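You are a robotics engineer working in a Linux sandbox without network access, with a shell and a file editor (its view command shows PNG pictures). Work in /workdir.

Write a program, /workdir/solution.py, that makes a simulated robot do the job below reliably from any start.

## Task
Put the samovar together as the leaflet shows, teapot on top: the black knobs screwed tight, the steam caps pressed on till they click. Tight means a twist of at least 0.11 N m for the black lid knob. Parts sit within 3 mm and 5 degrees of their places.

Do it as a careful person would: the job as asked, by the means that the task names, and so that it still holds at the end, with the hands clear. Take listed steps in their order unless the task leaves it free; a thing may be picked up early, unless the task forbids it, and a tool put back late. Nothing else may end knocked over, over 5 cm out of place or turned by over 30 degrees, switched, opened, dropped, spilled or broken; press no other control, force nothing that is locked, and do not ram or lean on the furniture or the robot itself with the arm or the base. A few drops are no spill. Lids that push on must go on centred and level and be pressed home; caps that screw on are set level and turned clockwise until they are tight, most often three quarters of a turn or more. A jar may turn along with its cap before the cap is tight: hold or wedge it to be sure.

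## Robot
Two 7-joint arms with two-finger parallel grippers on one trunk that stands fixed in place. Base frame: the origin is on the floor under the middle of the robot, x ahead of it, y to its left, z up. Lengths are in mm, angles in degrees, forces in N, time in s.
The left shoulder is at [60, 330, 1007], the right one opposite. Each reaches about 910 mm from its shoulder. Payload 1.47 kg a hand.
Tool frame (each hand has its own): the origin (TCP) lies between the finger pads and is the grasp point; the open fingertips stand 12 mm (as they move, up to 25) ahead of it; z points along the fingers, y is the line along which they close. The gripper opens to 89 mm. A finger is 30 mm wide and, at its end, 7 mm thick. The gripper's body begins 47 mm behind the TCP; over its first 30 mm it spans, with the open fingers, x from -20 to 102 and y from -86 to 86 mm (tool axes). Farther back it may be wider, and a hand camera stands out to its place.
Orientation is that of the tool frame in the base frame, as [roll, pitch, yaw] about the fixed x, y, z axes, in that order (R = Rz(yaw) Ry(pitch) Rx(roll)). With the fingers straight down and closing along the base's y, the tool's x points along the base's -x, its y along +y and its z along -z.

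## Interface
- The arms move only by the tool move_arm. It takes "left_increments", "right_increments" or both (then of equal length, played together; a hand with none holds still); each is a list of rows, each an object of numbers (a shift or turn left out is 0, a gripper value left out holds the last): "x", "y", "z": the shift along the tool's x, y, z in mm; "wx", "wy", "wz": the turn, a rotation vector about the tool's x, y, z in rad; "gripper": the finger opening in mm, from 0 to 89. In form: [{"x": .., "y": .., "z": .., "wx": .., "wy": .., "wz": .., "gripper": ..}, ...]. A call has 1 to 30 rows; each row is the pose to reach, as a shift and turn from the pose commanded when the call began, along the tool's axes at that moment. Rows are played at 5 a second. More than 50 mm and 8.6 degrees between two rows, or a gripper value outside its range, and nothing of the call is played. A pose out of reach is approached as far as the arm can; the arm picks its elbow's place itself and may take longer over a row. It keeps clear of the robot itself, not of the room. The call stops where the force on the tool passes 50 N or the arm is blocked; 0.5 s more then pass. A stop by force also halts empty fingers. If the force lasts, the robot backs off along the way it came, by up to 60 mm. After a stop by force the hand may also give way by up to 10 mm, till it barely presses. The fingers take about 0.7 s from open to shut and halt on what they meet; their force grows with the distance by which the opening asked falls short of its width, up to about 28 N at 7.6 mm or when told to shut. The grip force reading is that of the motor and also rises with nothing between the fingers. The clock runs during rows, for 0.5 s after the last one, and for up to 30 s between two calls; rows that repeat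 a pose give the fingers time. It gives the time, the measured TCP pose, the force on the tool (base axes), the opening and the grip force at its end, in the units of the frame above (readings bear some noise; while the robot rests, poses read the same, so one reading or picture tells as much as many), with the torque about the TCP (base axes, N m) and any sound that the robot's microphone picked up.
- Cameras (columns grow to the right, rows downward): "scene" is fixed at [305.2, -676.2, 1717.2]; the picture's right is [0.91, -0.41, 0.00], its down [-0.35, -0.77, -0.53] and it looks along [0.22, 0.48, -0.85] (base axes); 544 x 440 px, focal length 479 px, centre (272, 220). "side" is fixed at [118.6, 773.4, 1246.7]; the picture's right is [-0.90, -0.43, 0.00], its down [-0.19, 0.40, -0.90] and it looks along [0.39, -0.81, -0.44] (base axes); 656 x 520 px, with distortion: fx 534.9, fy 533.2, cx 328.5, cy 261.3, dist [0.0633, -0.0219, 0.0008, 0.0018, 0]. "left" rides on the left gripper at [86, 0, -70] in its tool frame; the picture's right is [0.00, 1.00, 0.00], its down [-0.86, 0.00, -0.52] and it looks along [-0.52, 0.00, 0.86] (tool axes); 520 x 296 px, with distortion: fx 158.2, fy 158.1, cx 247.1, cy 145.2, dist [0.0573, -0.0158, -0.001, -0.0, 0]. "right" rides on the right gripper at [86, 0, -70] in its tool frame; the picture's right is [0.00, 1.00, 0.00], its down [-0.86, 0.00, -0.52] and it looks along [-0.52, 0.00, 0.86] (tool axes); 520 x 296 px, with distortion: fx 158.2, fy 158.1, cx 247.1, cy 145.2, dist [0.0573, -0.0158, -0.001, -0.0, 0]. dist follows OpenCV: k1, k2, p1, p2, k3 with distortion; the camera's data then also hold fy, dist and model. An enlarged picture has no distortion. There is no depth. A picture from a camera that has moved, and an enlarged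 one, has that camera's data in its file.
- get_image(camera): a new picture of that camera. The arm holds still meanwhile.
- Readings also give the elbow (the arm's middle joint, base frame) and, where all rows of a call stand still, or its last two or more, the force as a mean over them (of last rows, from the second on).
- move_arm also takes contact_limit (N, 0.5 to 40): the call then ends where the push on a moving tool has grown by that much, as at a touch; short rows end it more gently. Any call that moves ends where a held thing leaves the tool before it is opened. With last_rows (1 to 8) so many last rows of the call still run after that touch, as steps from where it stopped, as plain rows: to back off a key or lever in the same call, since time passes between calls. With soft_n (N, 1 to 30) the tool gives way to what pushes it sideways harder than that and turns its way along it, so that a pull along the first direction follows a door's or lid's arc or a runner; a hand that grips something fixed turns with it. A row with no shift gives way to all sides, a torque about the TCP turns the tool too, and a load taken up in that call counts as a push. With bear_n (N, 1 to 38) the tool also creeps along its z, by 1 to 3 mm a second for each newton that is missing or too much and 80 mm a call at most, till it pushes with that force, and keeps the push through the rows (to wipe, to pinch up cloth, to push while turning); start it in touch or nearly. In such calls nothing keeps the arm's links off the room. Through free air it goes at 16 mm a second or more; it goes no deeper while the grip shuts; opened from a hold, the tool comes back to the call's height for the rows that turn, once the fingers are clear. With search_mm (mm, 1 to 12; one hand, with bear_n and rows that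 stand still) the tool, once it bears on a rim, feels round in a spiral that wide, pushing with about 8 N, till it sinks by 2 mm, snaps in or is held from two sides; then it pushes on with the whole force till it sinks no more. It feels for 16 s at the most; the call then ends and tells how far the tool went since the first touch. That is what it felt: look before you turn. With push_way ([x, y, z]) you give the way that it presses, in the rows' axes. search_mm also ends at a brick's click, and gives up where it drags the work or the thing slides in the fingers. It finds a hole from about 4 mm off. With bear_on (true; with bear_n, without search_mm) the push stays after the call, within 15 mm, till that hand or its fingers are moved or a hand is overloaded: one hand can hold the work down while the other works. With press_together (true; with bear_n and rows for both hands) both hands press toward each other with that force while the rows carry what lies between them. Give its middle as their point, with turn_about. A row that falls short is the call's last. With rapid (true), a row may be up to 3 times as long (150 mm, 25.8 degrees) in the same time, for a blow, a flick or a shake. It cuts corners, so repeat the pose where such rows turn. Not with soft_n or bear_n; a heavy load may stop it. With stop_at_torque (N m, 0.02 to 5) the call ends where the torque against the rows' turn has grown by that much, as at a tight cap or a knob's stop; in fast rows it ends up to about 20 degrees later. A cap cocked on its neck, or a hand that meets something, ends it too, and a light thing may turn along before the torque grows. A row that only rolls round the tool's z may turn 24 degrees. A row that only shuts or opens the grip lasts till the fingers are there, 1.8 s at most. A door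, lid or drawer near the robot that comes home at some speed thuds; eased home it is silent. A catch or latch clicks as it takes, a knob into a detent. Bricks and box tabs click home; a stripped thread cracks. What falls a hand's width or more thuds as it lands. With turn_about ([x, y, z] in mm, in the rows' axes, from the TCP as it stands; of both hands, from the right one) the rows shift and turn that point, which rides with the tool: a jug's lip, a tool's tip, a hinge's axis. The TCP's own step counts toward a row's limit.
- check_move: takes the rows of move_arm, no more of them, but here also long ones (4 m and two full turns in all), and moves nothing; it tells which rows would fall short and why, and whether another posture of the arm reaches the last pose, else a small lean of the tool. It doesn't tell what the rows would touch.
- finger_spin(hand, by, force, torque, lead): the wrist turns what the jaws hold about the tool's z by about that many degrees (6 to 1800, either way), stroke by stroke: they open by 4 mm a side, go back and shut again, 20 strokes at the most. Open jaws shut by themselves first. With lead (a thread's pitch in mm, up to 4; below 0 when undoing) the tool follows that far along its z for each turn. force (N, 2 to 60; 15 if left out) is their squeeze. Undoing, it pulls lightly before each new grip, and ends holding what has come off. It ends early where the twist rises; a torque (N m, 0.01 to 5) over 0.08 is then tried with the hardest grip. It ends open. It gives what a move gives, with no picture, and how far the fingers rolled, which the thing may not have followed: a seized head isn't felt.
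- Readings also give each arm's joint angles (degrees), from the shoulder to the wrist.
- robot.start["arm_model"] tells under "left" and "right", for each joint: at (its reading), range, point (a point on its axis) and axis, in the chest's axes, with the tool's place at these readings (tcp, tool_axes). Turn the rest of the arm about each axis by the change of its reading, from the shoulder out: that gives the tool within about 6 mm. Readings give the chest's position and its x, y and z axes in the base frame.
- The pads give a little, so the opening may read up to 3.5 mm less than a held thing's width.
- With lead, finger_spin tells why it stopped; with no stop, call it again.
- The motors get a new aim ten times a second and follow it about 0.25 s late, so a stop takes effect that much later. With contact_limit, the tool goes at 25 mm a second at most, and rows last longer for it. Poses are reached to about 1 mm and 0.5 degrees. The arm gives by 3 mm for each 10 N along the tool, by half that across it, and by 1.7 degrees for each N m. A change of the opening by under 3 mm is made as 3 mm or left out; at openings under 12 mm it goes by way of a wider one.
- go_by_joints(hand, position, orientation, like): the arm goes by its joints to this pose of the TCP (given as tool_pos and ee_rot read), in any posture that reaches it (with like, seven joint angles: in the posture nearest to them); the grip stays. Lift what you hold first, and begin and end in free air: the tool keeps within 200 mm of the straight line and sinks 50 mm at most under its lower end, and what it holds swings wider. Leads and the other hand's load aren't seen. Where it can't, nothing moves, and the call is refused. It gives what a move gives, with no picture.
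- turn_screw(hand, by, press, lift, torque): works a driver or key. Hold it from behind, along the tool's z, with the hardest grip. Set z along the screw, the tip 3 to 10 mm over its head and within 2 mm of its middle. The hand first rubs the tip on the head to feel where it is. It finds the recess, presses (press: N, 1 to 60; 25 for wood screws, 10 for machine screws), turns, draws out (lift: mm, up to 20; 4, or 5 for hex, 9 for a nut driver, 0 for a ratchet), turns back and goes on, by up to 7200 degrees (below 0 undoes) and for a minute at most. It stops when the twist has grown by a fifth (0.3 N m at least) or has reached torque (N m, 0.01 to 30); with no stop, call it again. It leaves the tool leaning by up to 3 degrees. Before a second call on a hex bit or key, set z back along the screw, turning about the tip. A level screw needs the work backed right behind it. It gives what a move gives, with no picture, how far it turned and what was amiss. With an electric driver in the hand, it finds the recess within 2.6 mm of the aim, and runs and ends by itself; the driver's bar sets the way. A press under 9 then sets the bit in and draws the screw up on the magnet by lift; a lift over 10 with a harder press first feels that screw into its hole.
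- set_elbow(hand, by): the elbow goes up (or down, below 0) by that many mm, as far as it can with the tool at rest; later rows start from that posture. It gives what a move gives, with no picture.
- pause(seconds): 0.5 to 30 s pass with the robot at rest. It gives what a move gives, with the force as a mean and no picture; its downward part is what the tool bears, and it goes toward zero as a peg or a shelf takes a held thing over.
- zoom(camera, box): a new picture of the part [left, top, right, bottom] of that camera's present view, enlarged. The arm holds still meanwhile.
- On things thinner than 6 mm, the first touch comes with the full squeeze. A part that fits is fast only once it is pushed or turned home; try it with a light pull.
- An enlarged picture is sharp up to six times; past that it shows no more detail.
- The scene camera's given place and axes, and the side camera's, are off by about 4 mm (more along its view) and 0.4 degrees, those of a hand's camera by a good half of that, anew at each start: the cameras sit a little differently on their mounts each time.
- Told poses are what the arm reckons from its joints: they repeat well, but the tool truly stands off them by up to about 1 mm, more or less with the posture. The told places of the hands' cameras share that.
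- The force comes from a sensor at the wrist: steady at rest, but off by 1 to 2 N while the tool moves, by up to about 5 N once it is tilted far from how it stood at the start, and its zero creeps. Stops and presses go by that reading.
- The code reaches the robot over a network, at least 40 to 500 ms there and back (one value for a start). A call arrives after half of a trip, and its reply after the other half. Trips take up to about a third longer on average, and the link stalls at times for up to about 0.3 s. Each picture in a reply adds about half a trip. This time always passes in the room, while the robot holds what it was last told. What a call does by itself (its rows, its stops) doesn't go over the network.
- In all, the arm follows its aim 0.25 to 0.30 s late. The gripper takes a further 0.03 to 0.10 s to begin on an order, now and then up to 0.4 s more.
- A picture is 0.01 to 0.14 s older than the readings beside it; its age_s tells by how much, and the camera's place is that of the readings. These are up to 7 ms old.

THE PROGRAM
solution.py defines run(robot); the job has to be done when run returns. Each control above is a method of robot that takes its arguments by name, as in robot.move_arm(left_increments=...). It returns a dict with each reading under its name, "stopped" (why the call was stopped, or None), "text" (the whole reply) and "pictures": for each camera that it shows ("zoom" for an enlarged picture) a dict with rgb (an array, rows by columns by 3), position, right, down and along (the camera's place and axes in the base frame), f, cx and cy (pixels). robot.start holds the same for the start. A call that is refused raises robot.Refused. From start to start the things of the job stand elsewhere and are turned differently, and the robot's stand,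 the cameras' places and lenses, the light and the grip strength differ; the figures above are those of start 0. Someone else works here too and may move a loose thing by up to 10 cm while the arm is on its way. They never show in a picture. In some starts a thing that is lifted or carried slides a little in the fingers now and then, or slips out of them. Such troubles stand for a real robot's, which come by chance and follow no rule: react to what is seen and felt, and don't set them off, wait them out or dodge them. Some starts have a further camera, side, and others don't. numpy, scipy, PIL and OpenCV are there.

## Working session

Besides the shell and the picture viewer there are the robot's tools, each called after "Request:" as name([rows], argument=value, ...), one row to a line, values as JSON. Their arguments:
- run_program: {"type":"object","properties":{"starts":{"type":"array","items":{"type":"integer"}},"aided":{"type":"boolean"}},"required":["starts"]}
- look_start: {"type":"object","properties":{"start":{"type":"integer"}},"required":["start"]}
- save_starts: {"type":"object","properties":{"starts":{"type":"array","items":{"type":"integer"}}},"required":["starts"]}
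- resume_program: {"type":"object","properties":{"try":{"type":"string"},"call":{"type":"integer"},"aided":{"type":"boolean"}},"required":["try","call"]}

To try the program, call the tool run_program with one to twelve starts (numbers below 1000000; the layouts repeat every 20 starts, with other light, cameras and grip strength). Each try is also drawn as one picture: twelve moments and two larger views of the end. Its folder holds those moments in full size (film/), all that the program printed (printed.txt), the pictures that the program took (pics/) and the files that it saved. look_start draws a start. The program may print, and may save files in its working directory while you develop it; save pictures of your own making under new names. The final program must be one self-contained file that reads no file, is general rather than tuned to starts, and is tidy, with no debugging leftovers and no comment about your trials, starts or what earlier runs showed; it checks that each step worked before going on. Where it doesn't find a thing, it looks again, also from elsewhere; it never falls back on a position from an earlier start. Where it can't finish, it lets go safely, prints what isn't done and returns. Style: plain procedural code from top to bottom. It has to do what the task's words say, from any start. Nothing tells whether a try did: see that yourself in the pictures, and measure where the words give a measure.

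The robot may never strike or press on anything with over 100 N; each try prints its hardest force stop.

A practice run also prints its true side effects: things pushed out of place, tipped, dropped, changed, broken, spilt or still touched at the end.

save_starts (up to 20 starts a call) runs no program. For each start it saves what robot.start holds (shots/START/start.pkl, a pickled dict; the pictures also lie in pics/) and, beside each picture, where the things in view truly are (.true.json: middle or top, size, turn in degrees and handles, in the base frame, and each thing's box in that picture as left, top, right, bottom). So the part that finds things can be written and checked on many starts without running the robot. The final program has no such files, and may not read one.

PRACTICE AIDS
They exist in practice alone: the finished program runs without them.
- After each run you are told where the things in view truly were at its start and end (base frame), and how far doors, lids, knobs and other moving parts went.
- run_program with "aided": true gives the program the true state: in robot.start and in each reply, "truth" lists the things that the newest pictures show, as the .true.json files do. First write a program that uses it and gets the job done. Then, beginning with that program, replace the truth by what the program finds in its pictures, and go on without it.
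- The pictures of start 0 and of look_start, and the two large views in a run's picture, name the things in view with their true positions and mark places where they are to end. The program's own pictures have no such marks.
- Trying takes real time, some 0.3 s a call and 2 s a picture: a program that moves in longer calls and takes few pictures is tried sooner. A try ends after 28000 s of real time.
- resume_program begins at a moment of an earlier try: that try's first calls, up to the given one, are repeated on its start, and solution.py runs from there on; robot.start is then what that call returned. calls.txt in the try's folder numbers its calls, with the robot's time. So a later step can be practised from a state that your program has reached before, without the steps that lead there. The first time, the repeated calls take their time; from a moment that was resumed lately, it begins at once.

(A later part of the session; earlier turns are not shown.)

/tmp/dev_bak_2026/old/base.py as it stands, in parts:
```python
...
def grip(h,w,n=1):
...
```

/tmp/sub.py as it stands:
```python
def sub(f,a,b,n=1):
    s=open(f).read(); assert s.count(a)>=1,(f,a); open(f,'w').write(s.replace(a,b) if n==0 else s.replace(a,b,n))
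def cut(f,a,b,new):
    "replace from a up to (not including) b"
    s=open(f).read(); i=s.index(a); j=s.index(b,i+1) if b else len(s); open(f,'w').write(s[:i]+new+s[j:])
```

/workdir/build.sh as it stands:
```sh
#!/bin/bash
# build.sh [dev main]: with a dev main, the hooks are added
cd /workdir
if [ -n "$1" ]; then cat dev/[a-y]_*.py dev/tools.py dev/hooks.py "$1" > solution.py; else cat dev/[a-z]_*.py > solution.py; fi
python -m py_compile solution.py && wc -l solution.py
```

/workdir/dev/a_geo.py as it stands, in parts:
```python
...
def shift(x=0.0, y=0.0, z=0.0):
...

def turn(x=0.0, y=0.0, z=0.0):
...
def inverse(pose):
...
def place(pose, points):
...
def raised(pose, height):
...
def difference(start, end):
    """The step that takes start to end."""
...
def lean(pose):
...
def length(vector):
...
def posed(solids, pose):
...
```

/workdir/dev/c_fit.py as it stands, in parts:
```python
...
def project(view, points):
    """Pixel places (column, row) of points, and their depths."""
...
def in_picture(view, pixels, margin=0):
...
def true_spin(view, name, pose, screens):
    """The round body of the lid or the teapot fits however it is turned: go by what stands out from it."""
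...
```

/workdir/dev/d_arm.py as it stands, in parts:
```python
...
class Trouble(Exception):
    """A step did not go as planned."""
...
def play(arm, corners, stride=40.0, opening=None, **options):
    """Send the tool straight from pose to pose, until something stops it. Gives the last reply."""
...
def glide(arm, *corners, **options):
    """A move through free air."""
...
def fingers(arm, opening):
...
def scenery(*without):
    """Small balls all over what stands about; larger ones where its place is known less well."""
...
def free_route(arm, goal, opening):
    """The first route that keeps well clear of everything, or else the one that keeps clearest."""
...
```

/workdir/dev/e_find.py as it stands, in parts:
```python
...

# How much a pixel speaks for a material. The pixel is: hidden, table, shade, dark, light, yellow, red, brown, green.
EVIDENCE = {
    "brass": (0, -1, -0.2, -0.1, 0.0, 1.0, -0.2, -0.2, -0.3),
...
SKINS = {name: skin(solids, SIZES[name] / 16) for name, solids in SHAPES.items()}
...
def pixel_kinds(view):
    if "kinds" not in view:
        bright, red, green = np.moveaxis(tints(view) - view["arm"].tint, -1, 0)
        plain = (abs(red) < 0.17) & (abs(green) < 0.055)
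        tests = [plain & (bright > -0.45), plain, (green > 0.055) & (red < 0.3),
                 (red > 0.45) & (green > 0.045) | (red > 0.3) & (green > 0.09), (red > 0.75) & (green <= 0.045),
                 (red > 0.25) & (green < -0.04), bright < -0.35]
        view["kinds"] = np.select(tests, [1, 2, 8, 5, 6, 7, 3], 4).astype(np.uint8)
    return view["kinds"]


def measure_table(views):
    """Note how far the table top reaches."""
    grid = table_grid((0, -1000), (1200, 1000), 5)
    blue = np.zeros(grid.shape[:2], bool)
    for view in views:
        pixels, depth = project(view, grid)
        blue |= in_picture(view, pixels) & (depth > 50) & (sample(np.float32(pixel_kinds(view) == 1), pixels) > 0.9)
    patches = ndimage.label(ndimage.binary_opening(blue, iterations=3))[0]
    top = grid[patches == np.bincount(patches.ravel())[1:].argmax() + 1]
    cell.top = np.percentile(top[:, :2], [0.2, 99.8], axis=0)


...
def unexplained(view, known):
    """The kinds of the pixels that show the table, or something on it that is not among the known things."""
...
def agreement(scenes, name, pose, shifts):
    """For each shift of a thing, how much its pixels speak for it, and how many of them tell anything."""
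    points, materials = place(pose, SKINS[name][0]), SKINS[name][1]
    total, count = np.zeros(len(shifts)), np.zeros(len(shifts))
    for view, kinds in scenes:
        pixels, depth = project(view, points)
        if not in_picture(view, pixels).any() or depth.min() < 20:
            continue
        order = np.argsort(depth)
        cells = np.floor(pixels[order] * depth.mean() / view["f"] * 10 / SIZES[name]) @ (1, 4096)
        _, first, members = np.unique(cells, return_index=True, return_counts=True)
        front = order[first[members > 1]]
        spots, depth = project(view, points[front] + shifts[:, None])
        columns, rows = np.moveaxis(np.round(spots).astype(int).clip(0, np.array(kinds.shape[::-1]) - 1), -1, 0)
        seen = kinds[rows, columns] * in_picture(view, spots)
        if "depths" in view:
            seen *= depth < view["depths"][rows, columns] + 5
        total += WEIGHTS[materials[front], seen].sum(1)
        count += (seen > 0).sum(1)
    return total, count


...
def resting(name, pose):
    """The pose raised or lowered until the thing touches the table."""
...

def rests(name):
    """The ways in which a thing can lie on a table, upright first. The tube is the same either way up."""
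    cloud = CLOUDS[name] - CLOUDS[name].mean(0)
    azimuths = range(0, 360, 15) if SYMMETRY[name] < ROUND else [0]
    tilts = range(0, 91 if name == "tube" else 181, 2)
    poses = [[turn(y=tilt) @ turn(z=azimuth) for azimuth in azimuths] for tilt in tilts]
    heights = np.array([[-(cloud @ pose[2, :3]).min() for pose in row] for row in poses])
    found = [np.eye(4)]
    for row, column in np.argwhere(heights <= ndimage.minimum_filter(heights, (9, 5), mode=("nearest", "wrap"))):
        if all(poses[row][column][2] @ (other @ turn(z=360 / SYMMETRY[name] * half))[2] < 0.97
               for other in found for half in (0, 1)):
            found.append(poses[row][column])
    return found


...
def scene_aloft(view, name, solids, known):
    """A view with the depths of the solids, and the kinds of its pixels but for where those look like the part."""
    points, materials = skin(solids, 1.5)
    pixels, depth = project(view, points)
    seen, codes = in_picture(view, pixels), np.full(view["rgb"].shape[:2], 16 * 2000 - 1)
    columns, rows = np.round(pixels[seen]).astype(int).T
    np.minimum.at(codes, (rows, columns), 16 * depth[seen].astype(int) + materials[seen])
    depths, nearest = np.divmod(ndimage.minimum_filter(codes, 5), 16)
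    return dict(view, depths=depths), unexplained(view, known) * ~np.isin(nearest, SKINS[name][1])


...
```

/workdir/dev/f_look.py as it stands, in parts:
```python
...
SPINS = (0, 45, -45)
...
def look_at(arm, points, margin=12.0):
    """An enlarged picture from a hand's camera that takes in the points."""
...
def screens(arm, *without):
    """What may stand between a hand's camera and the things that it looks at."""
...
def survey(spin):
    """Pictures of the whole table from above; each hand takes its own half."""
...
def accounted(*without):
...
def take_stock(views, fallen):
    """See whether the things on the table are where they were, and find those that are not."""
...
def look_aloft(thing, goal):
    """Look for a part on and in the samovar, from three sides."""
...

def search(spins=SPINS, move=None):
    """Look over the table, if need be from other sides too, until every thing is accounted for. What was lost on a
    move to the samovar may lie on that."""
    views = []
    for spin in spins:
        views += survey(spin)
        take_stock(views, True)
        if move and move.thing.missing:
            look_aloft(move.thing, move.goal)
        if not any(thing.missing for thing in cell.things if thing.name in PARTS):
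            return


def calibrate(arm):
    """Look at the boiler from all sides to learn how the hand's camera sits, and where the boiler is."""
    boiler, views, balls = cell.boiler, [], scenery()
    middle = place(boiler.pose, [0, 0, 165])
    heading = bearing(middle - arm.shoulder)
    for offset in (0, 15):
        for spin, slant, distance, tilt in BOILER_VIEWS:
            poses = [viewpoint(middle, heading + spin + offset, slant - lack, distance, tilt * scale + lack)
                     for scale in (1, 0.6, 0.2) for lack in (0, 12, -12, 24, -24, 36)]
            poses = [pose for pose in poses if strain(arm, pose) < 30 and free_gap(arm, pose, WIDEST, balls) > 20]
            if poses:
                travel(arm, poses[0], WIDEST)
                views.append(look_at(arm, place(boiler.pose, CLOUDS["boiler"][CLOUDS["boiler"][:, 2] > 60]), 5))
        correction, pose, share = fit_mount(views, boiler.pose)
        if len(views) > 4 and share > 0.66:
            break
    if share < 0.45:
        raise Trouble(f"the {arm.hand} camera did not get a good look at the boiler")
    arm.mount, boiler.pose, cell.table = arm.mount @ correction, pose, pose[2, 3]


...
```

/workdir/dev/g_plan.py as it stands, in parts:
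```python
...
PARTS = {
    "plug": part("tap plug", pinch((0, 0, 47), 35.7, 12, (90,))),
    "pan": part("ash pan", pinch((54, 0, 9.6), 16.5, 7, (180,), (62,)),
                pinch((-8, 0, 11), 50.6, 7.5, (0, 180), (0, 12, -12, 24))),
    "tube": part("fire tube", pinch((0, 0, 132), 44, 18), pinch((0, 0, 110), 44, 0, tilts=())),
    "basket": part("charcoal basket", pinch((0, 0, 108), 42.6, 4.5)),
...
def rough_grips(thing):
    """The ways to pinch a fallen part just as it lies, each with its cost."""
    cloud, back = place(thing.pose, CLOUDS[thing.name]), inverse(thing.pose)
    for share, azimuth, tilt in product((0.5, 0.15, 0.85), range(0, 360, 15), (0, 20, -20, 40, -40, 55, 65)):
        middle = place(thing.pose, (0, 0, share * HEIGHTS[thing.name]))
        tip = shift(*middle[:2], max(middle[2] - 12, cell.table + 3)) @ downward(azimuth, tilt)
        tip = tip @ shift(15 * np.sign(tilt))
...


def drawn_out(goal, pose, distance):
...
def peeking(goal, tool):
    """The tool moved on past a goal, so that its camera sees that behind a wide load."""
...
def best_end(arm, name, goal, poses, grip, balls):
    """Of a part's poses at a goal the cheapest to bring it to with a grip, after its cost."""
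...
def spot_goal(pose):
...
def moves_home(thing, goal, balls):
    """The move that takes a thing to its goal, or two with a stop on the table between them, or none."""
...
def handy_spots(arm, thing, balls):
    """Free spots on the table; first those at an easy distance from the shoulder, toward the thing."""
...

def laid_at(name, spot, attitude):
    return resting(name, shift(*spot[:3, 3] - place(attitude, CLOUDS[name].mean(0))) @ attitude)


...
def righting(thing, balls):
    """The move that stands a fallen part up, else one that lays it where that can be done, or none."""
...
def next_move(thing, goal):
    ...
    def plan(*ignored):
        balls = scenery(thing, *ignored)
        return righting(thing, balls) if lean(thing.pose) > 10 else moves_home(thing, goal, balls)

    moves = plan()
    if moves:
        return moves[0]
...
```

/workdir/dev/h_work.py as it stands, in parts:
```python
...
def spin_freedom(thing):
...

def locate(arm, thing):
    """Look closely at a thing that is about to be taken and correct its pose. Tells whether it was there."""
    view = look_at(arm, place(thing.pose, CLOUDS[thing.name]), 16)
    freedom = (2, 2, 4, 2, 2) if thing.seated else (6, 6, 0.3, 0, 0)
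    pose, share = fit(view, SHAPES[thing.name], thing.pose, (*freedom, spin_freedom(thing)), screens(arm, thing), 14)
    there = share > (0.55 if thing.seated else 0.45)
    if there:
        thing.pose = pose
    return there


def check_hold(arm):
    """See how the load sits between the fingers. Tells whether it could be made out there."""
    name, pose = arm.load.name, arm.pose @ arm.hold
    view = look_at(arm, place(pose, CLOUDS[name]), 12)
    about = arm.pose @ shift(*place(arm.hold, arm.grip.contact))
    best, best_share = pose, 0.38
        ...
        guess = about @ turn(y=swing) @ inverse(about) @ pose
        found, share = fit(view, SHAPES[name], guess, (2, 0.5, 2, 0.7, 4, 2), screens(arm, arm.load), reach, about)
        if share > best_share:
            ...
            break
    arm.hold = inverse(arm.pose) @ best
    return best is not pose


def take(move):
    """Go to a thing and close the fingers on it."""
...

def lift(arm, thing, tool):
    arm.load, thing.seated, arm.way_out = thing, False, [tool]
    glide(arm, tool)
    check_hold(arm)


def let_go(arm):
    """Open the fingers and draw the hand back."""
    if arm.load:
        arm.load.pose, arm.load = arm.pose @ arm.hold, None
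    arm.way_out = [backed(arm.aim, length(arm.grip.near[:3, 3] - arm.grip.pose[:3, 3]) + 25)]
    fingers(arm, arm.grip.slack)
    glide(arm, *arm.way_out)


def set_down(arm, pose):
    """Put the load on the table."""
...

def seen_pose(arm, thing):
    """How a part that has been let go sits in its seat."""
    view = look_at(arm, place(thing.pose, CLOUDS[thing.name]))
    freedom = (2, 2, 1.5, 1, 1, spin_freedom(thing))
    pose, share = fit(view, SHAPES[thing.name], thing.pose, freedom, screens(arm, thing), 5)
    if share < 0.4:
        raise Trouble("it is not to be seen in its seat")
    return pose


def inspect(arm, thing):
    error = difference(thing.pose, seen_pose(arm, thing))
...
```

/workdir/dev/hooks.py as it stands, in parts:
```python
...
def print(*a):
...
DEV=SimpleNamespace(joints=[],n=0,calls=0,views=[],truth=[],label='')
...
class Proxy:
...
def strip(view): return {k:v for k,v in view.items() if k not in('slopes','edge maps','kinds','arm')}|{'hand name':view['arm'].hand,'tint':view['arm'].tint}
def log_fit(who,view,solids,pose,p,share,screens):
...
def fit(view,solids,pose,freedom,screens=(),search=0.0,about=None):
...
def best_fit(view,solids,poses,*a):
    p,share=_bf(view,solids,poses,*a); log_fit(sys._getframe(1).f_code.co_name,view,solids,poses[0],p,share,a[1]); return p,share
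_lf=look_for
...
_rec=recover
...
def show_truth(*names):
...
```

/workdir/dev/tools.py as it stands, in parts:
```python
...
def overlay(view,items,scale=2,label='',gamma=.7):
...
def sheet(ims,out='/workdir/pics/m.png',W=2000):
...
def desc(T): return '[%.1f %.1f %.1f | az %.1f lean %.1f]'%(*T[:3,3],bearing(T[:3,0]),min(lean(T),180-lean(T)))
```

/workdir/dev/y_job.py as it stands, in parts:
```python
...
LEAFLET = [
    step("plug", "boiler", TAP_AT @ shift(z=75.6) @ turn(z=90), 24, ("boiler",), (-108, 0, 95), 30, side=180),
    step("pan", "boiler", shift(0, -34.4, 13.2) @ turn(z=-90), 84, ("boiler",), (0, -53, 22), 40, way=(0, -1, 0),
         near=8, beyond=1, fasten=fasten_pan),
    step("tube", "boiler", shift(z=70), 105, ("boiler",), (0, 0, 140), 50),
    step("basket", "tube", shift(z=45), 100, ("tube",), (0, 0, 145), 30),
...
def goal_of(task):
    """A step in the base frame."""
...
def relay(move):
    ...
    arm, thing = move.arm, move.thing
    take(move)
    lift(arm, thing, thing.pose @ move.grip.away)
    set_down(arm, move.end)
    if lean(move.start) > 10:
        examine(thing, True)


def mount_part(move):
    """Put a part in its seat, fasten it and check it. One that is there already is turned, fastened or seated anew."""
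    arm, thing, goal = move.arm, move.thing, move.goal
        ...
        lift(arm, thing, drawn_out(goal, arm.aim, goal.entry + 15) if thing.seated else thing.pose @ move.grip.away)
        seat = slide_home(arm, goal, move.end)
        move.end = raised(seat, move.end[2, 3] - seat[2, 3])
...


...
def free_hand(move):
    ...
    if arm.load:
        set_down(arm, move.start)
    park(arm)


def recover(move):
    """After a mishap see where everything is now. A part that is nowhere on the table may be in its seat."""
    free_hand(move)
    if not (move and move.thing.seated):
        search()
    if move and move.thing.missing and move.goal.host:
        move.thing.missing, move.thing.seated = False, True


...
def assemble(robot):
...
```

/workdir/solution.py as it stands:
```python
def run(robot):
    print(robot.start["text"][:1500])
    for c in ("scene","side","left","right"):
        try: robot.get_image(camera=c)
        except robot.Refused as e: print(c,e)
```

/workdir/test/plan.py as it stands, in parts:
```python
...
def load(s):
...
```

```bash
cd /workdir && python - <<'E'
exec(open('/tmp/sub.py').read())
f='dev/f_look.py'
cut(f,'def search(','def calibrate','''def lost():
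    return [thing for thing in cell.things if thing.missing and thing.name in PARTS]


def search(spins=SPINS, goal=None):
    """Look over the table, if need be from other sides too, until every part is accounted for. While one is being
    brought to a goal on the samovar, look there as well."""
    views = []
    for spin in spins:
        views += survey(spin)
        take_stock(views, True)
        for thing in lost() if goal else ():
            look_aloft(thing, goal)
        if not lost():
            return


''')
f='dev/e_find.py'
sub(f,'''def rests(name):''','''def aloft(name, pose):
    return pose[2, 3] > resting(name, pose)[2, 3] + 6


def rests(name):''')
f='dev/g_plan.py'
sub(f,'max(middle[2] - 12, cell.table + 3)','max(middle[2] - 12, cloud[:, 2].min() + 3)')
sub(f,'''        return righting(thing, balls) if lean(thing.pose) > 10 else moves_home(thing, goal, balls)
''','''        moves = moves_home(thing, goal, balls) if lean(thing.pose) < (50 if aloft(thing.name, thing.pose) else 10) else []
        return moves or (righting(thing, balls) if lean(thing.pose) > 10 else [])
''')
sub(f,'''        moves = moves_home(thing, goal, balls) if lean(thing.pose) < (50 if aloft(thing.name, thing.pose) else 10) else []
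''','''        moves = moves_home(thing, goal, balls) if lean(thing.pose) < steepest else []
''')
sub(f,'''    moves = plan()
    if moves:''','''    steepest = 50 if aloft(thing.name, thing.pose) else 10
    moves = plan()
    if moves:''')
sub(f,'''def laid_at(''','''def way_down(arm):
    """A free spot on the table, as a pose, to which a hand can bring its load upright."""
    thing, balls = arm.load, scenery(arm.load)
    poses = [spot @ turn(z=angle) for spot in islice(handy_spots(arm, thing, balls), 20) for angle in range(0, 360, 30)]
    pose = best_end(arm, thing.name, spot_goal(None), poses, arm.grip, balls)[1]
    if pose is None:
        raise Trouble("there is no place to put it down")
    return pose


def laid_at(''')

f='dev/h_work.py'
cut(f,'def locate(','def check_hold','''def locate(arm, thing):
    """Look closely at a thing that is about to be taken and correct its pose. Tells whether it was there."""
    view, cover = look_at(arm, place(thing.pose, CLOUDS[thing.name]), 16), screens(arm, thing)
    freedom = (2, 2, 4, 2, 2) if aloft(thing.name, thing.pose) else (6, 6, 0.3, 0, 0)
    pose, share = fit(view, SHAPES[thing.name], thing.pose, (*freedom, spin_freedom(thing)), cover, 14)
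    pose = true_spin(view, thing.name, pose, cover)
    there = share > (0.55 if thing.seated else 0.45) and length(difference(thing.pose, pose)[3:]) < 20
    if there:
        thing.pose = pose
    return there


''')
sub(f,'''    view = look_at(arm, place(pose, CLOUDS[name]), 12)
''','''    view, cover = look_at(arm, place(pose, CLOUDS[name]), 12), screens(arm, arm.load)
''')
sub(f,'(2, 0.5, 2, 0.7, 4, 2), screens(arm, arm.load), reach, about)','(2, 0.5, 2, 0.7, 4, 2), cover, reach, about)')
sub(f,'''    arm.hold = inverse(arm.pose) @ best
    return best is not pose
''','''    if best is not pose:
        arm.hold = inverse(arm.pose) @ true_spin(view, name, best, cover)
    return best is not pose
''')
cut(f,'def lift(','def let_go','''def lift(arm, thing, tool):
    """Draw the load away from where it stood; off the samovar, go on up until it is clear of that."""
    arm.load, thing.seated, arm.way_out = thing, False, [tool]
    cloud, balls = place(tool @ arm.hold, CLOUDS[thing.name]), scenery(thing)
    beside = balls[cKDTree(cloud[:, :2]).query(balls[:, :2])[0] < 5, 2]
    rise = beside.max(initial=0) + 12 - cloud[:, 2].min()
    if rise > 0 and thing.pose[2, 3] > cell.table + 60:
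        arm.way_out.append(raised(tool, rise))
    glide(arm, *arm.way_out)
    arm.way_out = arm.way_out[-1:]
    check_hold(arm)


''')
cut(f,'def seen_pose(','def inspect','''def seen_pose(arm, thing):
    """How a part that has been let go sits in its seat."""
    view, cover = look_at(arm, place(thing.pose, CLOUDS[thing.name])), screens(arm, thing)
    pose, share = fit(view, SHAPES[thing.name], thing.pose, (2, 2, 1.5, 1, 1, spin_freedom(thing)), cover, 5)
    if share < 0.4:
        raise Trouble("it is not to be seen in its seat")
    return true_spin(view, thing.name, pose, cover)


''')

f='dev/y_job.py'
cut(f,'''    take(move)
    if not thing.seated and length''','''        seat = slide_home(arm, goal, move.end)''','''    take(move)
    offset = thing.pose[:3, 3] - move.end[:3, 3]
    if not thing.seated and length(offset) < 4:
        play(arm, [move.end @ inverse(arm.hold)] * 2, contact_limit=8)
    elif not (thing.seated and goal.fasten):
        to_go = goal.entry + 15 - offset @ goal.way
        engaged = length(np.cross(offset, goal.way)) < 8 and to_go > 15
        lift(arm, thing, drawn_out(goal, arm.aim, to_go) if engaged else thing.pose @ move.grip.away)
''')
sub(f,'''        set_down(arm, move.start)
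''','''        set_down(arm, way_down(arm) if aloft(arm.load.name, move.start) else move.start)
''')
sub(f,'''def recover(move):''','''def recover(move, goal):''')
sub(f,'''        search()
''','''        search(goal=goal)
''')
sub(f,'''                recover(move)
''','''                recover(move, goal_of(task))
''')

f='dev/hooks.py'
sub(f,'''def recover(move):
    print('  recover #%d'%DEV.calls); _rec(move)''','''def recover(move,goal):
    print('  recover #%d'%DEV.calls); _rec(move,goal)
_fa=find_aloft
def find_aloft(name,views,goal,known):
    t=time.time(); p=_fa(name,views,goal,known); DEV.n+=1
    print(f'  aloft{DEV.n} #{DEV.calls}',name,len(views),'NONE' if p is None else desc(inverse(cell.boiler.pose)@p)+' L%.0f'%lean(p),'%.0fs'%(time.time()-t)); show_truth(name)
    solids=[item for thing in known if thing.fitted for item in posed(SHAPES[thing.name],thing.pose)]
    sheet([overlay(v,[] if p is None else [(SHAPES[name],p,solids)],1,f'{DEV.n} aloft {name}') for v in views],f'fit{DEV.n:03d}.jpg')
    DEV.views.append((DEV.n,'aloft',name,[strip(v) for v in views],p,[(t.name,t.pose,t.fitted) for t in known],(cell.top,cell.table,cell.boiler.pose,{k:v for k,v in vars(goal).items() if k not in('step','fasten')})))
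    return p''')
sub(f,'''    p,share=_bf(view,solids,poses,*a); log_fit(sys._getframe(1).f_code.co_name,view,solids,poses[0],p,share,a[1]); return p,share''',
'''    p,share=_bf(view,solids,poses,*a); who=sys._getframe(1).f_code.co_name
    if who!='true_spin' or len(poses)>1: log_fit(who,view,solids,poses[0],p,share,a[1])
    return p,share''')
E
cat > test/m10.py <<'E'
# drop test near the samovar: lets some parts go on the last stretch of the carry
import traceback
_sh=slide_home
def slide_home(arm,goal,seat):
    if DEV.drops.get(goal.name):
        DEV.drops[goal.name]-=1
        route=free_route(arm,peeking(goal,drawn_out(goal,seat,goal.entry+15)@inverse(arm.hold)),arm.opening)
        d=[length((p@arm.hold)[:2,3]-seat[:2,3]) for p in route]
        ok=[i for i in range(len(route)) if d[i]<(45 if goal.name in('knob','cap','tube') else 8)] or [len(route)-1]
        k=ok[int(DEV.rng.uniform(0,1)*len(ok))]; arm.way_out=None
        spot=shift(*DEV.rng.normal(0,DEV.spread.get(goal.name,3),2),0)@route[k]
        glide(arm,*route[:k],spot); print('  DROP',goal.name,desc(inverse(cell.boiler.pose)@arm.pose@arm.hold))
        arm.load.missing,arm.load,cell.fell=True,None,True
        fingers(arm,arm.opening+14); play(arm,[raised(arm.aim,25)])
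        raise Trouble('test drop')
    return _sh(arm,goal,seat)
def run(robot):
    robot=Proxy(robot); DEV.t0=time.time(); DEV.spread={'knob':6,'cap':6}
    DEV.rng=np.random.default_rng(int(robot.start['pictures']['left']['rgb'].sum()))
    names=['plug','tube','basket','knob','cap','crown','strainer','teapot lid','teapot','lid']
    DEV.drops={str(n):1 for n in DEV.rng.choice(names,5,replace=False,p=np.array([2,2,2,3,3,3,3,3,3,2])/26)}; print('drops',DEV.drops)
    try:
        assemble(robot); print('real %.0f'%(time.time()-DEV.t0))
    except Exception as e: open('error.txt','w').write(traceback.format_exc()); print('ERROR',repr(e)[:200])
    pickle.dump(DEV.views,open('views.pkl','wb')); pickle.dump(DEV.joints,open('joints.pkl','wb'))
E
cat > /tmp/t2.py <<'E'
exec(open('dev/load.py').read())
st,_=pickle.load(open('runs/023_start67/state_10.pkl','rb'),) if 0 else (None,None)
import __main__
for n in('fasten_pan','fasten_knob','fasten_cap'): setattr(__main__,n,globals()[n])
st,_=pickle.load(open('runs/023_start67/state_10.pkl','rb')); vars(cell).update(st)
V=pickle.load(open('runs/023_start67/views.pkl','rb'))
def unstrip(v): return dict(v,arm=SimpleNamespace(tint=v['tint'],hand=v['hand name']))
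views=[unstrip(v[3]) for v in V if v[0] in(99,)]
views+=[unstrip(x) for v in V if v[0]==98 for x in v[3] if in_picture(x,project(x,np.array([445,-10,1000.]))[0],20)][:3]
th=[t for t in cell.things if t.name=='teapot'][0]; th.missing=True
t=time.time(); p=find_aloft('teapot',views,goal_of(LEAFLET[10]),accounted(th)); print(len(views),time.time()-t,p is not None and (desc(p),lean(p)))
sheet([overlay(v,[] if p is None else [(SHAPES['teapot'],p)],1.2) for v in views],W=1300)
E
OMP_NUM_THREADS=1 python /tmp/t2.py 2>&1 | tail
```

```text
1 6.600507020950317 False
```

```bash
cd /workdir && cat >> /tmp/t2.py <<'E'
for v in V:
    if v[0]==98: print([project(x,np.array([445,-10,1000.]))[0].round().tolist() for x in v[3]])
solids=[item for thing in accounted(th) if thing.fitted for item in posed(SHAPES[thing.name],thing.pose)]
scenes=[scene_aloft(v,'teapot',solids,[t for t in accounted(th) if not t.fitted]) for v in views]
print(np.bincount(scenes[0][1].ravel()))
Image.fromarray(np.hstack([views[0]['rgb'],cv2.applyColorMap(np.uint8(scenes[0][1]*28),cv2.COLORMAP_JET),cv2.applyColorMap(np.uint8(pixel_kinds(views[0])*28),cv2.COLORMAP_JET)])).save('pics/m.png')
E
OMP_NUM_THREADS=1 python /tmp/t2.py 2>&1 | tail
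```

```text
1 6.395586729049683 False
[[401.0, -375.0], [565.0, 355.0], [835.0, 446.0], [1031.0, 276.0], [109.0, -345.0], [-28.0, 358.0], [-277.0, 458.0], [-443.0, 315.0], [422.0, -264.0], [-138.0, -44.0], [-511.0, -200.0], [-434.0, -428.0], [595.0, 108.0], [364.0, 435.0], [526.0, 786.0], [753.0, 682.0], [84.0, -271.0], [665.0, -60.0], [1058.0, -243.0], [962.0, -499.0], [-57.0, 128.0], [174.0, 432.0], [32.0, 774.0], [-171.0, 692.0]]
[66084 44825     3  2305  4120 11849   215   555 23444]
```

View /workdir/pics/m.png

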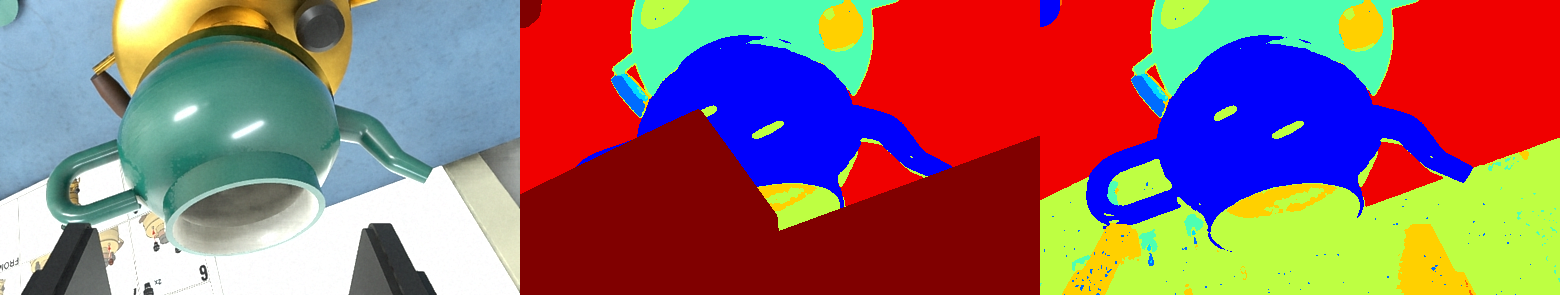

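```bash
cd /workdir && python - <<'E'
exec(open('/tmp/sub.py').read())
f='dev/e_find.py'
sub(f,'''    return dict(view, depths=depths), unexplained(view, known) * ~np.isin(nearest, SKINS[name][1])''','''    kinds = np.where(pixel_kinds(view) >= YELLOW, pixel_kinds(view), unexplained(view, known))
    return dict(view, depths=depths), kinds * ~np.isin(nearest, SKINS[name][1])''')
sub(f,'''# How much a pixel speaks for a material. The pixel is: hidden, table, shade, dark, light, yellow, red, brown, green.
''','''HIDDEN, BLUE, SHADE, DARK, LIGHT, YELLOW, RED, BROWN, GREEN = range(9)
# How much a pixel of each of these kinds speaks for a material.
''')
sub(f,'np.select(tests, [1, 2, 8, 5, 6, 7, 3], 4)','np.select(tests, [BLUE, SHADE, GREEN, YELLOW, RED, BROWN, DARK], LIGHT)')
sub(f,'np.float32(pixel_kinds(view) == 1)','np.float32(pixel_kinds(view) == BLUE)')
sub(f,'count += (seen > 0).sum(1)','count += (seen != HIDDEN).sum(1)')
E
OMP_NUM_THREADS=1 python /tmp/t2.py 2>&1 | head -1; ./build.sh test/m10.py
```

```text
1 6.317583322525024 False
2380 solution.py
```

Request:
run_program(starts=[76,77,78,79], aided=true)

```text
start 76: the program ran to its end; ended at 641 s after 299 calls; force stops 7, the hardest at 77 N; side effects: none; picture: runs/025_start76/film.png
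truly, at the start (base frame, mm): ash pan middle [579.0, -293.0, 749.0], turned -108.0 degrees; samovar tap plug middle [665.0, -280.0, 769.0], turned -130.0 degrees; copper fire tube middle [485.0, -204.0, 812.0], turned 73.0 degrees; charcoal basket middle [633.0, 112.0, 796.0], turned 161.0 degrees; brass samovar lid middle [451.0, 371.0, 755.0], turned -30.0 degrees; brass teapot crown middle [645.0, 295.0, 765.0], turned 30.0 degrees; green teapot middle [456.0, -416.0, 771.0], turned 93.0 degrees; tea strainer middle [591.0, -434.0, 762.0], turned 156.0 degrees; green teapot lid middle [610.0, -554.0, 755.0], turned -2.0 degrees; black lid knob middle [500.0, 175.0, 753.0], turned -137.0 degrees; black lid knob middle [419.0, 41.0, 753.0], turned -163.0 degrees; copper steam cap middle [535.0, 91.0, 748.0], turned -153.0 degrees; copper steam cap middle [725.0, 65.0, 748.0], turned 120.0 degrees; brass samovar boiler middle [558.0, -60.0, 827.0], turned -90.0 degrees
truly, at the end (base frame, mm): ash pan middle [515.0, 5.0, 762.0], turned -91.0 degrees; samovar tap plug middle [408.0, 41.0, 845.0], turned 89.0 degrees; copper fire tube middle [516.0, 39.0, 883.0], turned 149.0 degrees; charcoal basket middle [517.0, 39.0, 911.0], turned 150.0 degrees; brass samovar lid middle [516.0, 40.0, 923.0], turned 102.0 degrees; brass teapot crown middle [645.0, 295.0, 765.0], turned 30.0 degrees; green teapot middle [456.0, -416.0, 771.0], turned 93.0 degrees; tea strainer middle [591.0, -434.0, 762.0], turned 156.0 degrees; green teapot lid middle [610.0, -554.0, 755.0], turned -2.0 degrees; black lid knob middle [506.0, 87.0, 935.0], turned -91.0 degrees; black lid knob middle [419.0, 41.0, 753.0], turned -163.0 degrees; copper steam cap middle [534.0, 106.0, 748.0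], turned -146.0 degrees; copper steam cap middle [725.0, 65.0, 748.0], turned 120.0 degrees
Trouble with the fire tube: test drop
Trouble with the fire tube: no hand can take it as it lies and bring it to its place
Trouble with the fire tube: no hand can take it as it lies and bring it to its place
Trouble with the lid knob: the samovar is not where it was
Trouble with the lid knob: stopped in row 11 (left hand): the force on the tool passed its limit at 55 N (the 
Trouble with the lid knob: stopped in row 5 (left hand): the force on the tool passed its limit at 50 N (the r
Trouble with the lid knob: stopped in row 3 (left hand): the force on the tool passed its limit at 77 N (the r
Trouble with the lid knob: stopped in row 3 (left hand): the force on the tool passed its limit at 55 N (the r
Trouble with the lid knob: stopped in row 3 (left hand): the force on the tool passed its limit at 56 N (the r
Trouble with the lid knob: stopped in row 3 (left hand): the force on the tool passed its limit at 77 N (the r
Trouble: stopped in row 3 (left hand): the force on the tool passed its limit at 70 N (the readings are from a
Not done: lid knob, lid knob, steam cap, steam cap, teapot crown, teapot, tea strainer, teapot lid

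start 77: the program ran to its end; ended at 2417 s after 1214 calls; force stops 0; side effects: sv vent1 on the floor; picture: runs/025_start77/film.png
truly, at the start (base frame, mm): ash pan middle [469.0, -161.0, 749.0], turned -87.0 degrees; samovar tap plug middle [218.0, -75.0, 769.0], turned 2.0 degrees; copper fire tube middle [582.0, 186.0, 812.0], turned -58.0 degrees; charcoal basket middle [450.0, 215.0, 796.0], turned 176.0 degrees; brass samovar lid middle [324.0, 350.0, 755.0], turned 176.0 degrees; brass teapot crown middle [655.0, 313.0, 765.0], turned -84.0 degrees; green teapot middle [241.0, -274.0, 771.0], turned 16.0 degrees; tea strainer middle [443.0, -364.0, 762.0], turned 105.0 degrees; green teapot lid middle [384.0, -188.0, 755.0], turned -104.0 degrees; black lid knob middle [222.0, 231.0, 753.0], turned -155.0 degrees; black lid knob middle [215.0, 397.0, 753.0], turned 109.0 degrees; copper steam cap middle [520.0, 339.0, 748.0], turned -61.0 degrees; copper steam cap middle [230.0, 66.0, 748.0], turned -166.0 degrees; brass samovar boiler middle [408.0, 40.0, 827.0], turned -90.0 degrees; samovar leaflet middle [637.0, -324.0, 873.0], turned -91.0 degrees
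truly, at the end (base frame, mm): ash pan middle [445.0, 5.0, 762.0], turned -90.0 degrees; samovar tap plug middle [337.0, 40.0, 845.0], turned -89.0 degrees; copper fire tube middle [445.0, 40.0, 883.0], turned -63.0 degrees; charcoal basket middle [445.0, 40.0, 911.0], turned -148.0 degrees; brass samovar lid middle [446.0, 40.0, 923.0], turned 91.0 degrees; brass teapot crown middle [655.0, 313.0, 765.0], turned -84.0 degrees; green teapot middle [241.0, -274.0, 771.0], turned 16.0 degrees; tea strainer middle [443.0, -364.0, 762.0], turned 105.0 degrees; green teapot lid middle [384.0, -188.0, 755.0], turned -104.0 degrees; black lid knob middle [445.0, 88.0, 933.0], turned -32.0 degrees; black lid knob middle [447.0, -8.0, 933.0], turned 4.0 degrees; copper steam cap middle [618.0, 322.0, 748.0], turned -66.0 degrees; copper steam cap middle [121.0, -647.0, 8.0], turned 25.0 degrees; foil-wrapped kebab middle [235.0, -850.0, 755.0], turned -6.0 degrees
Trouble with the tap plug: test drop
Trouble with the tap plug: stopped in row 8 (left hand): the held thing left the tool
Trouble with the charcoal basket: test drop
Trouble with the steam cap: test drop
Trouble with the steam cap: it is not where it was
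Trouble with the steam cap: it is not where it was
Trouble with the steam cap: it is not where it was
Trouble with the steam cap: it is not where it was
Trouble with the steam cap: it is not where it was
Trouble with the steam cap: stopped in row 3 (left hand): the held thing left the tool
Not done: steam cap, steam cap, teapot crown, teapot, tea strainer, teapot lid

start 78: the program ran to its end; ended at 941 s after 409 calls; force stops 0; side effects: none; picture: runs/025_start78/film.png
truly, at the start (base frame, mm): ash pan middle [522.0, -157.0, 749.0], turned 82.0 degrees; samovar tap plug middle [347.0, 98.0, 769.0], turned 40.0 degrees; copper fire tube middle [728.0, 54.0, 812.0], turned 29.0 degrees; charcoal basket middle [440.0, 248.0, 796.0], turned 112.0 degrees; brass samovar lid middle [611.0, 388.0, 755.0], turned 166.0 degrees; brass teapot crown middle [421.0, 395.0, 765.0], turned -152.0 degrees; green teapot middle [388.0, -272.0, 771.0], turned -9.0 degrees; tea strainer middle [543.0, -280.0, 762.0], turned 126.0 degrees; green teapot lid middle [429.0, -142.0, 755.0], turned 109.0 degrees; black lid knob middle [428.0, 518.0, 753.0], turned 157.0 degrees; black lid knob middle [315.0, 414.0, 753.0], turned -9.0 degrees; copper steam cap middle [365.0, 274.0, 748.0], turned 160.0 degrees; copper steam cap middle [702.0, 132.0, 748.0], turned -135.0 degrees; brass samovar boiler middle [508.0, 90.0, 827.0], turned -90.0 degrees; samovar leaflet middle [734.0, -250.0, 873.0], turned -92.0 degrees
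truly, at the end (base frame, mm): ash pan middle [545.0, 55.0, 762.0], turned -90.0 degrees; samovar tap plug middle [437.0, 90.0, 845.0], turned 90.0 degrees; copper fire tube middle [545.0, 91.0, 882.0], turned 38.0 degrees; charcoal basket middle [545.0, 91.0, 911.0], turned 98.0 degrees; brass samovar lid middle [611.0, 388.0, 755.0], turned 166.0 degrees; brass teapot crown middle [421.0, 395.0, 765.0], turned -152.0 degrees; green teapot middle [328.0, -252.0, 771.0], turned -10.0 degrees; tea strainer middle [563.0, -420.0, 762.0], turned 126.0 degrees; green teapot lid middle [429.0, -142.0, 755.0], turned 109.0 degrees; black lid knob middle [428.0, 518.0, 753.0], turned 157.0 degrees; black lid knob middle [315.0, 414.0, 753.0], turned -9.0 degrees; copper steam cap middle [365.0, 274.0, 748.0], turned 160.0 degrees; copper steam cap middle [702.0, 132.0, 748.0], turned -135.0 degrees; foil-wrapped kebab middle [335.0, -800.0, 755.0], turned -6.0 degrees
Trouble with the fire tube: test drop
Trouble with the fire tube: no hand can take it as it lies and bring it to its place
Trouble with the fire tube: no hand can take it as it lies and bring it to its place
Trouble with the fire tube: no hand can take it as it lies and bring it to its place
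Trouble with the charcoal basket: test drop
Trouble with the charcoal basket: the left hand fell short
Trouble with the charcoal basket: the left hand fell short
Trouble with the charcoal basket: no hand can take it as it lies and bring it to its place
Trouble with the charcoal basket: no hand can take it as it lies and bring it to its place
Trouble with the charcoal basket: no hand can take it as it lies and bring it to its place
Trouble with the charcoal basket: no hand can take it as it lies and bring it to its place
Not done: charcoal basket, samovar lid, lid knob, lid knob, steam cap, steam cap, teapot crown, teapot, tea st

start 79: the program ran to its end; ended at 1285 s after 536 calls; force stops 0; side effects: sv lid was dropped, not set down; sv tube was dropped, not set down; sv basket was dropped, not set down; picture: runs/025_start79/film.png
truly, at the start (base frame, mm): ash pan middle [582.0, -141.0, 749.0], turned -79.0 degrees; samovar tap plug middle [359.0, -55.0, 769.0], turned -135.0 degrees; copper fire tube middle [346.0, 128.0, 812.0], turned 48.0 degrees; charcoal basket middle [725.0, 299.0, 796.0], turned -158.0 degrees; brass samovar lid middle [421.0, 282.0, 755.0], turned -82.0 degrees; brass teapot crown middle [525.0, 483.0, 765.0], turned 86.0 degrees; green teapot middle [481.0, -281.0, 771.0], turned 9.0 degrees; tea strainer middle [549.0, -416.0, 762.0], turned 119.0 degrees; green teapot lid middle [467.0, -128.0, 755.0], turned 98.0 degrees; black lid knob middle [355.0, -162.0, 753.0], turned -91.0 degrees; black lid knob middle [536.0, 241.0, 753.0], turned -80.0 degrees; copper steam cap middle [342.0, 3.0, 748.0], turned 54.0 degrees; copper steam cap middle [537.0, 307.0, 748.0], turned 134.0 degrees; brass samovar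 boiler middle [508.0, 40.0, 827.0], turned -90.0 degrees; samovar leaflet middle [744.0, -290.0, 873.0], turned -90.0 degrees
truly, at the end (base frame, mm): ash pan middle [545.0, 6.0, 762.0], turned -90.0 degrees; samovar tap plug middle [437.0, 40.0, 845.0], turned -91.0 degrees; copper fire tube middle [545.0, 42.0, 882.0], turned 32.0 degrees; charcoal basket middle [545.0, 41.0, 911.0], turned 135.0 degrees; brass samovar lid middle [440.0, 166.0, 755.0], turned -177.0 degrees; brass teapot crown middle [525.0, 483.0, 765.0], turned 86.0 degrees; green teapot middle [363.0, -240.0, 771.0], turned 9.0 degrees; tea strainer middle [549.0, -416.0, 762.0], turned 119.0 degrees; green teapot lid middle [467.0, -128.0, 755.0], turned 98.0 degrees; black lid knob middle [355.0, -162.0, 753.0], turned -91.0 degrees; black lid knob middle [536.0, 241.0, 753.0], turned -80.0 degrees; copper steam cap middle [342.0, 3.0, 748.0], turned 54.0 degrees; copper steam cap middle [537.0, 307.0, 748.0], turned 134.0 degrees; foil-wrapped kebab middle [335.0, -850.0, 755.0], turned -6.0 degrees
Trouble with the fire tube: test drop
Trouble with the fire tube: no hand can take it as it lies and bring it to its place
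Trouble with the fire tube: no hand can take it as it lies and bring it to its place
Trouble with the fire tube: no hand can take it as it lies and bring it to its place
Trouble with the fire tube: no hand can take it as it lies and bring it to its place
Trouble with the fire tube: no hand can take it as it lies and bring it to its place
Trouble with the charcoal basket: test drop
Trouble with the samovar lid: test drop
Trouble with the samovar lid: no hand can take it as it lies and bring it to its place
Trouble with the samovar lid: no hand can take it as it lies and bring it to its place
Trouble with the samovar lid: no hand can take it as it lies and bring it to its place
Trouble with the samovar lid: no hand can take it as it lies and bring it to its place
Trouble with the samovar lid: no hand can take it as it lies and bring it to its place
Trouble with the samovar lid: no hand can take it as it lies and bring it to its place
Not done: samovar lid, lid knob, lid knob, steam cap, steam cap, teapot crown, teapot, tea strainer, teapot li
```

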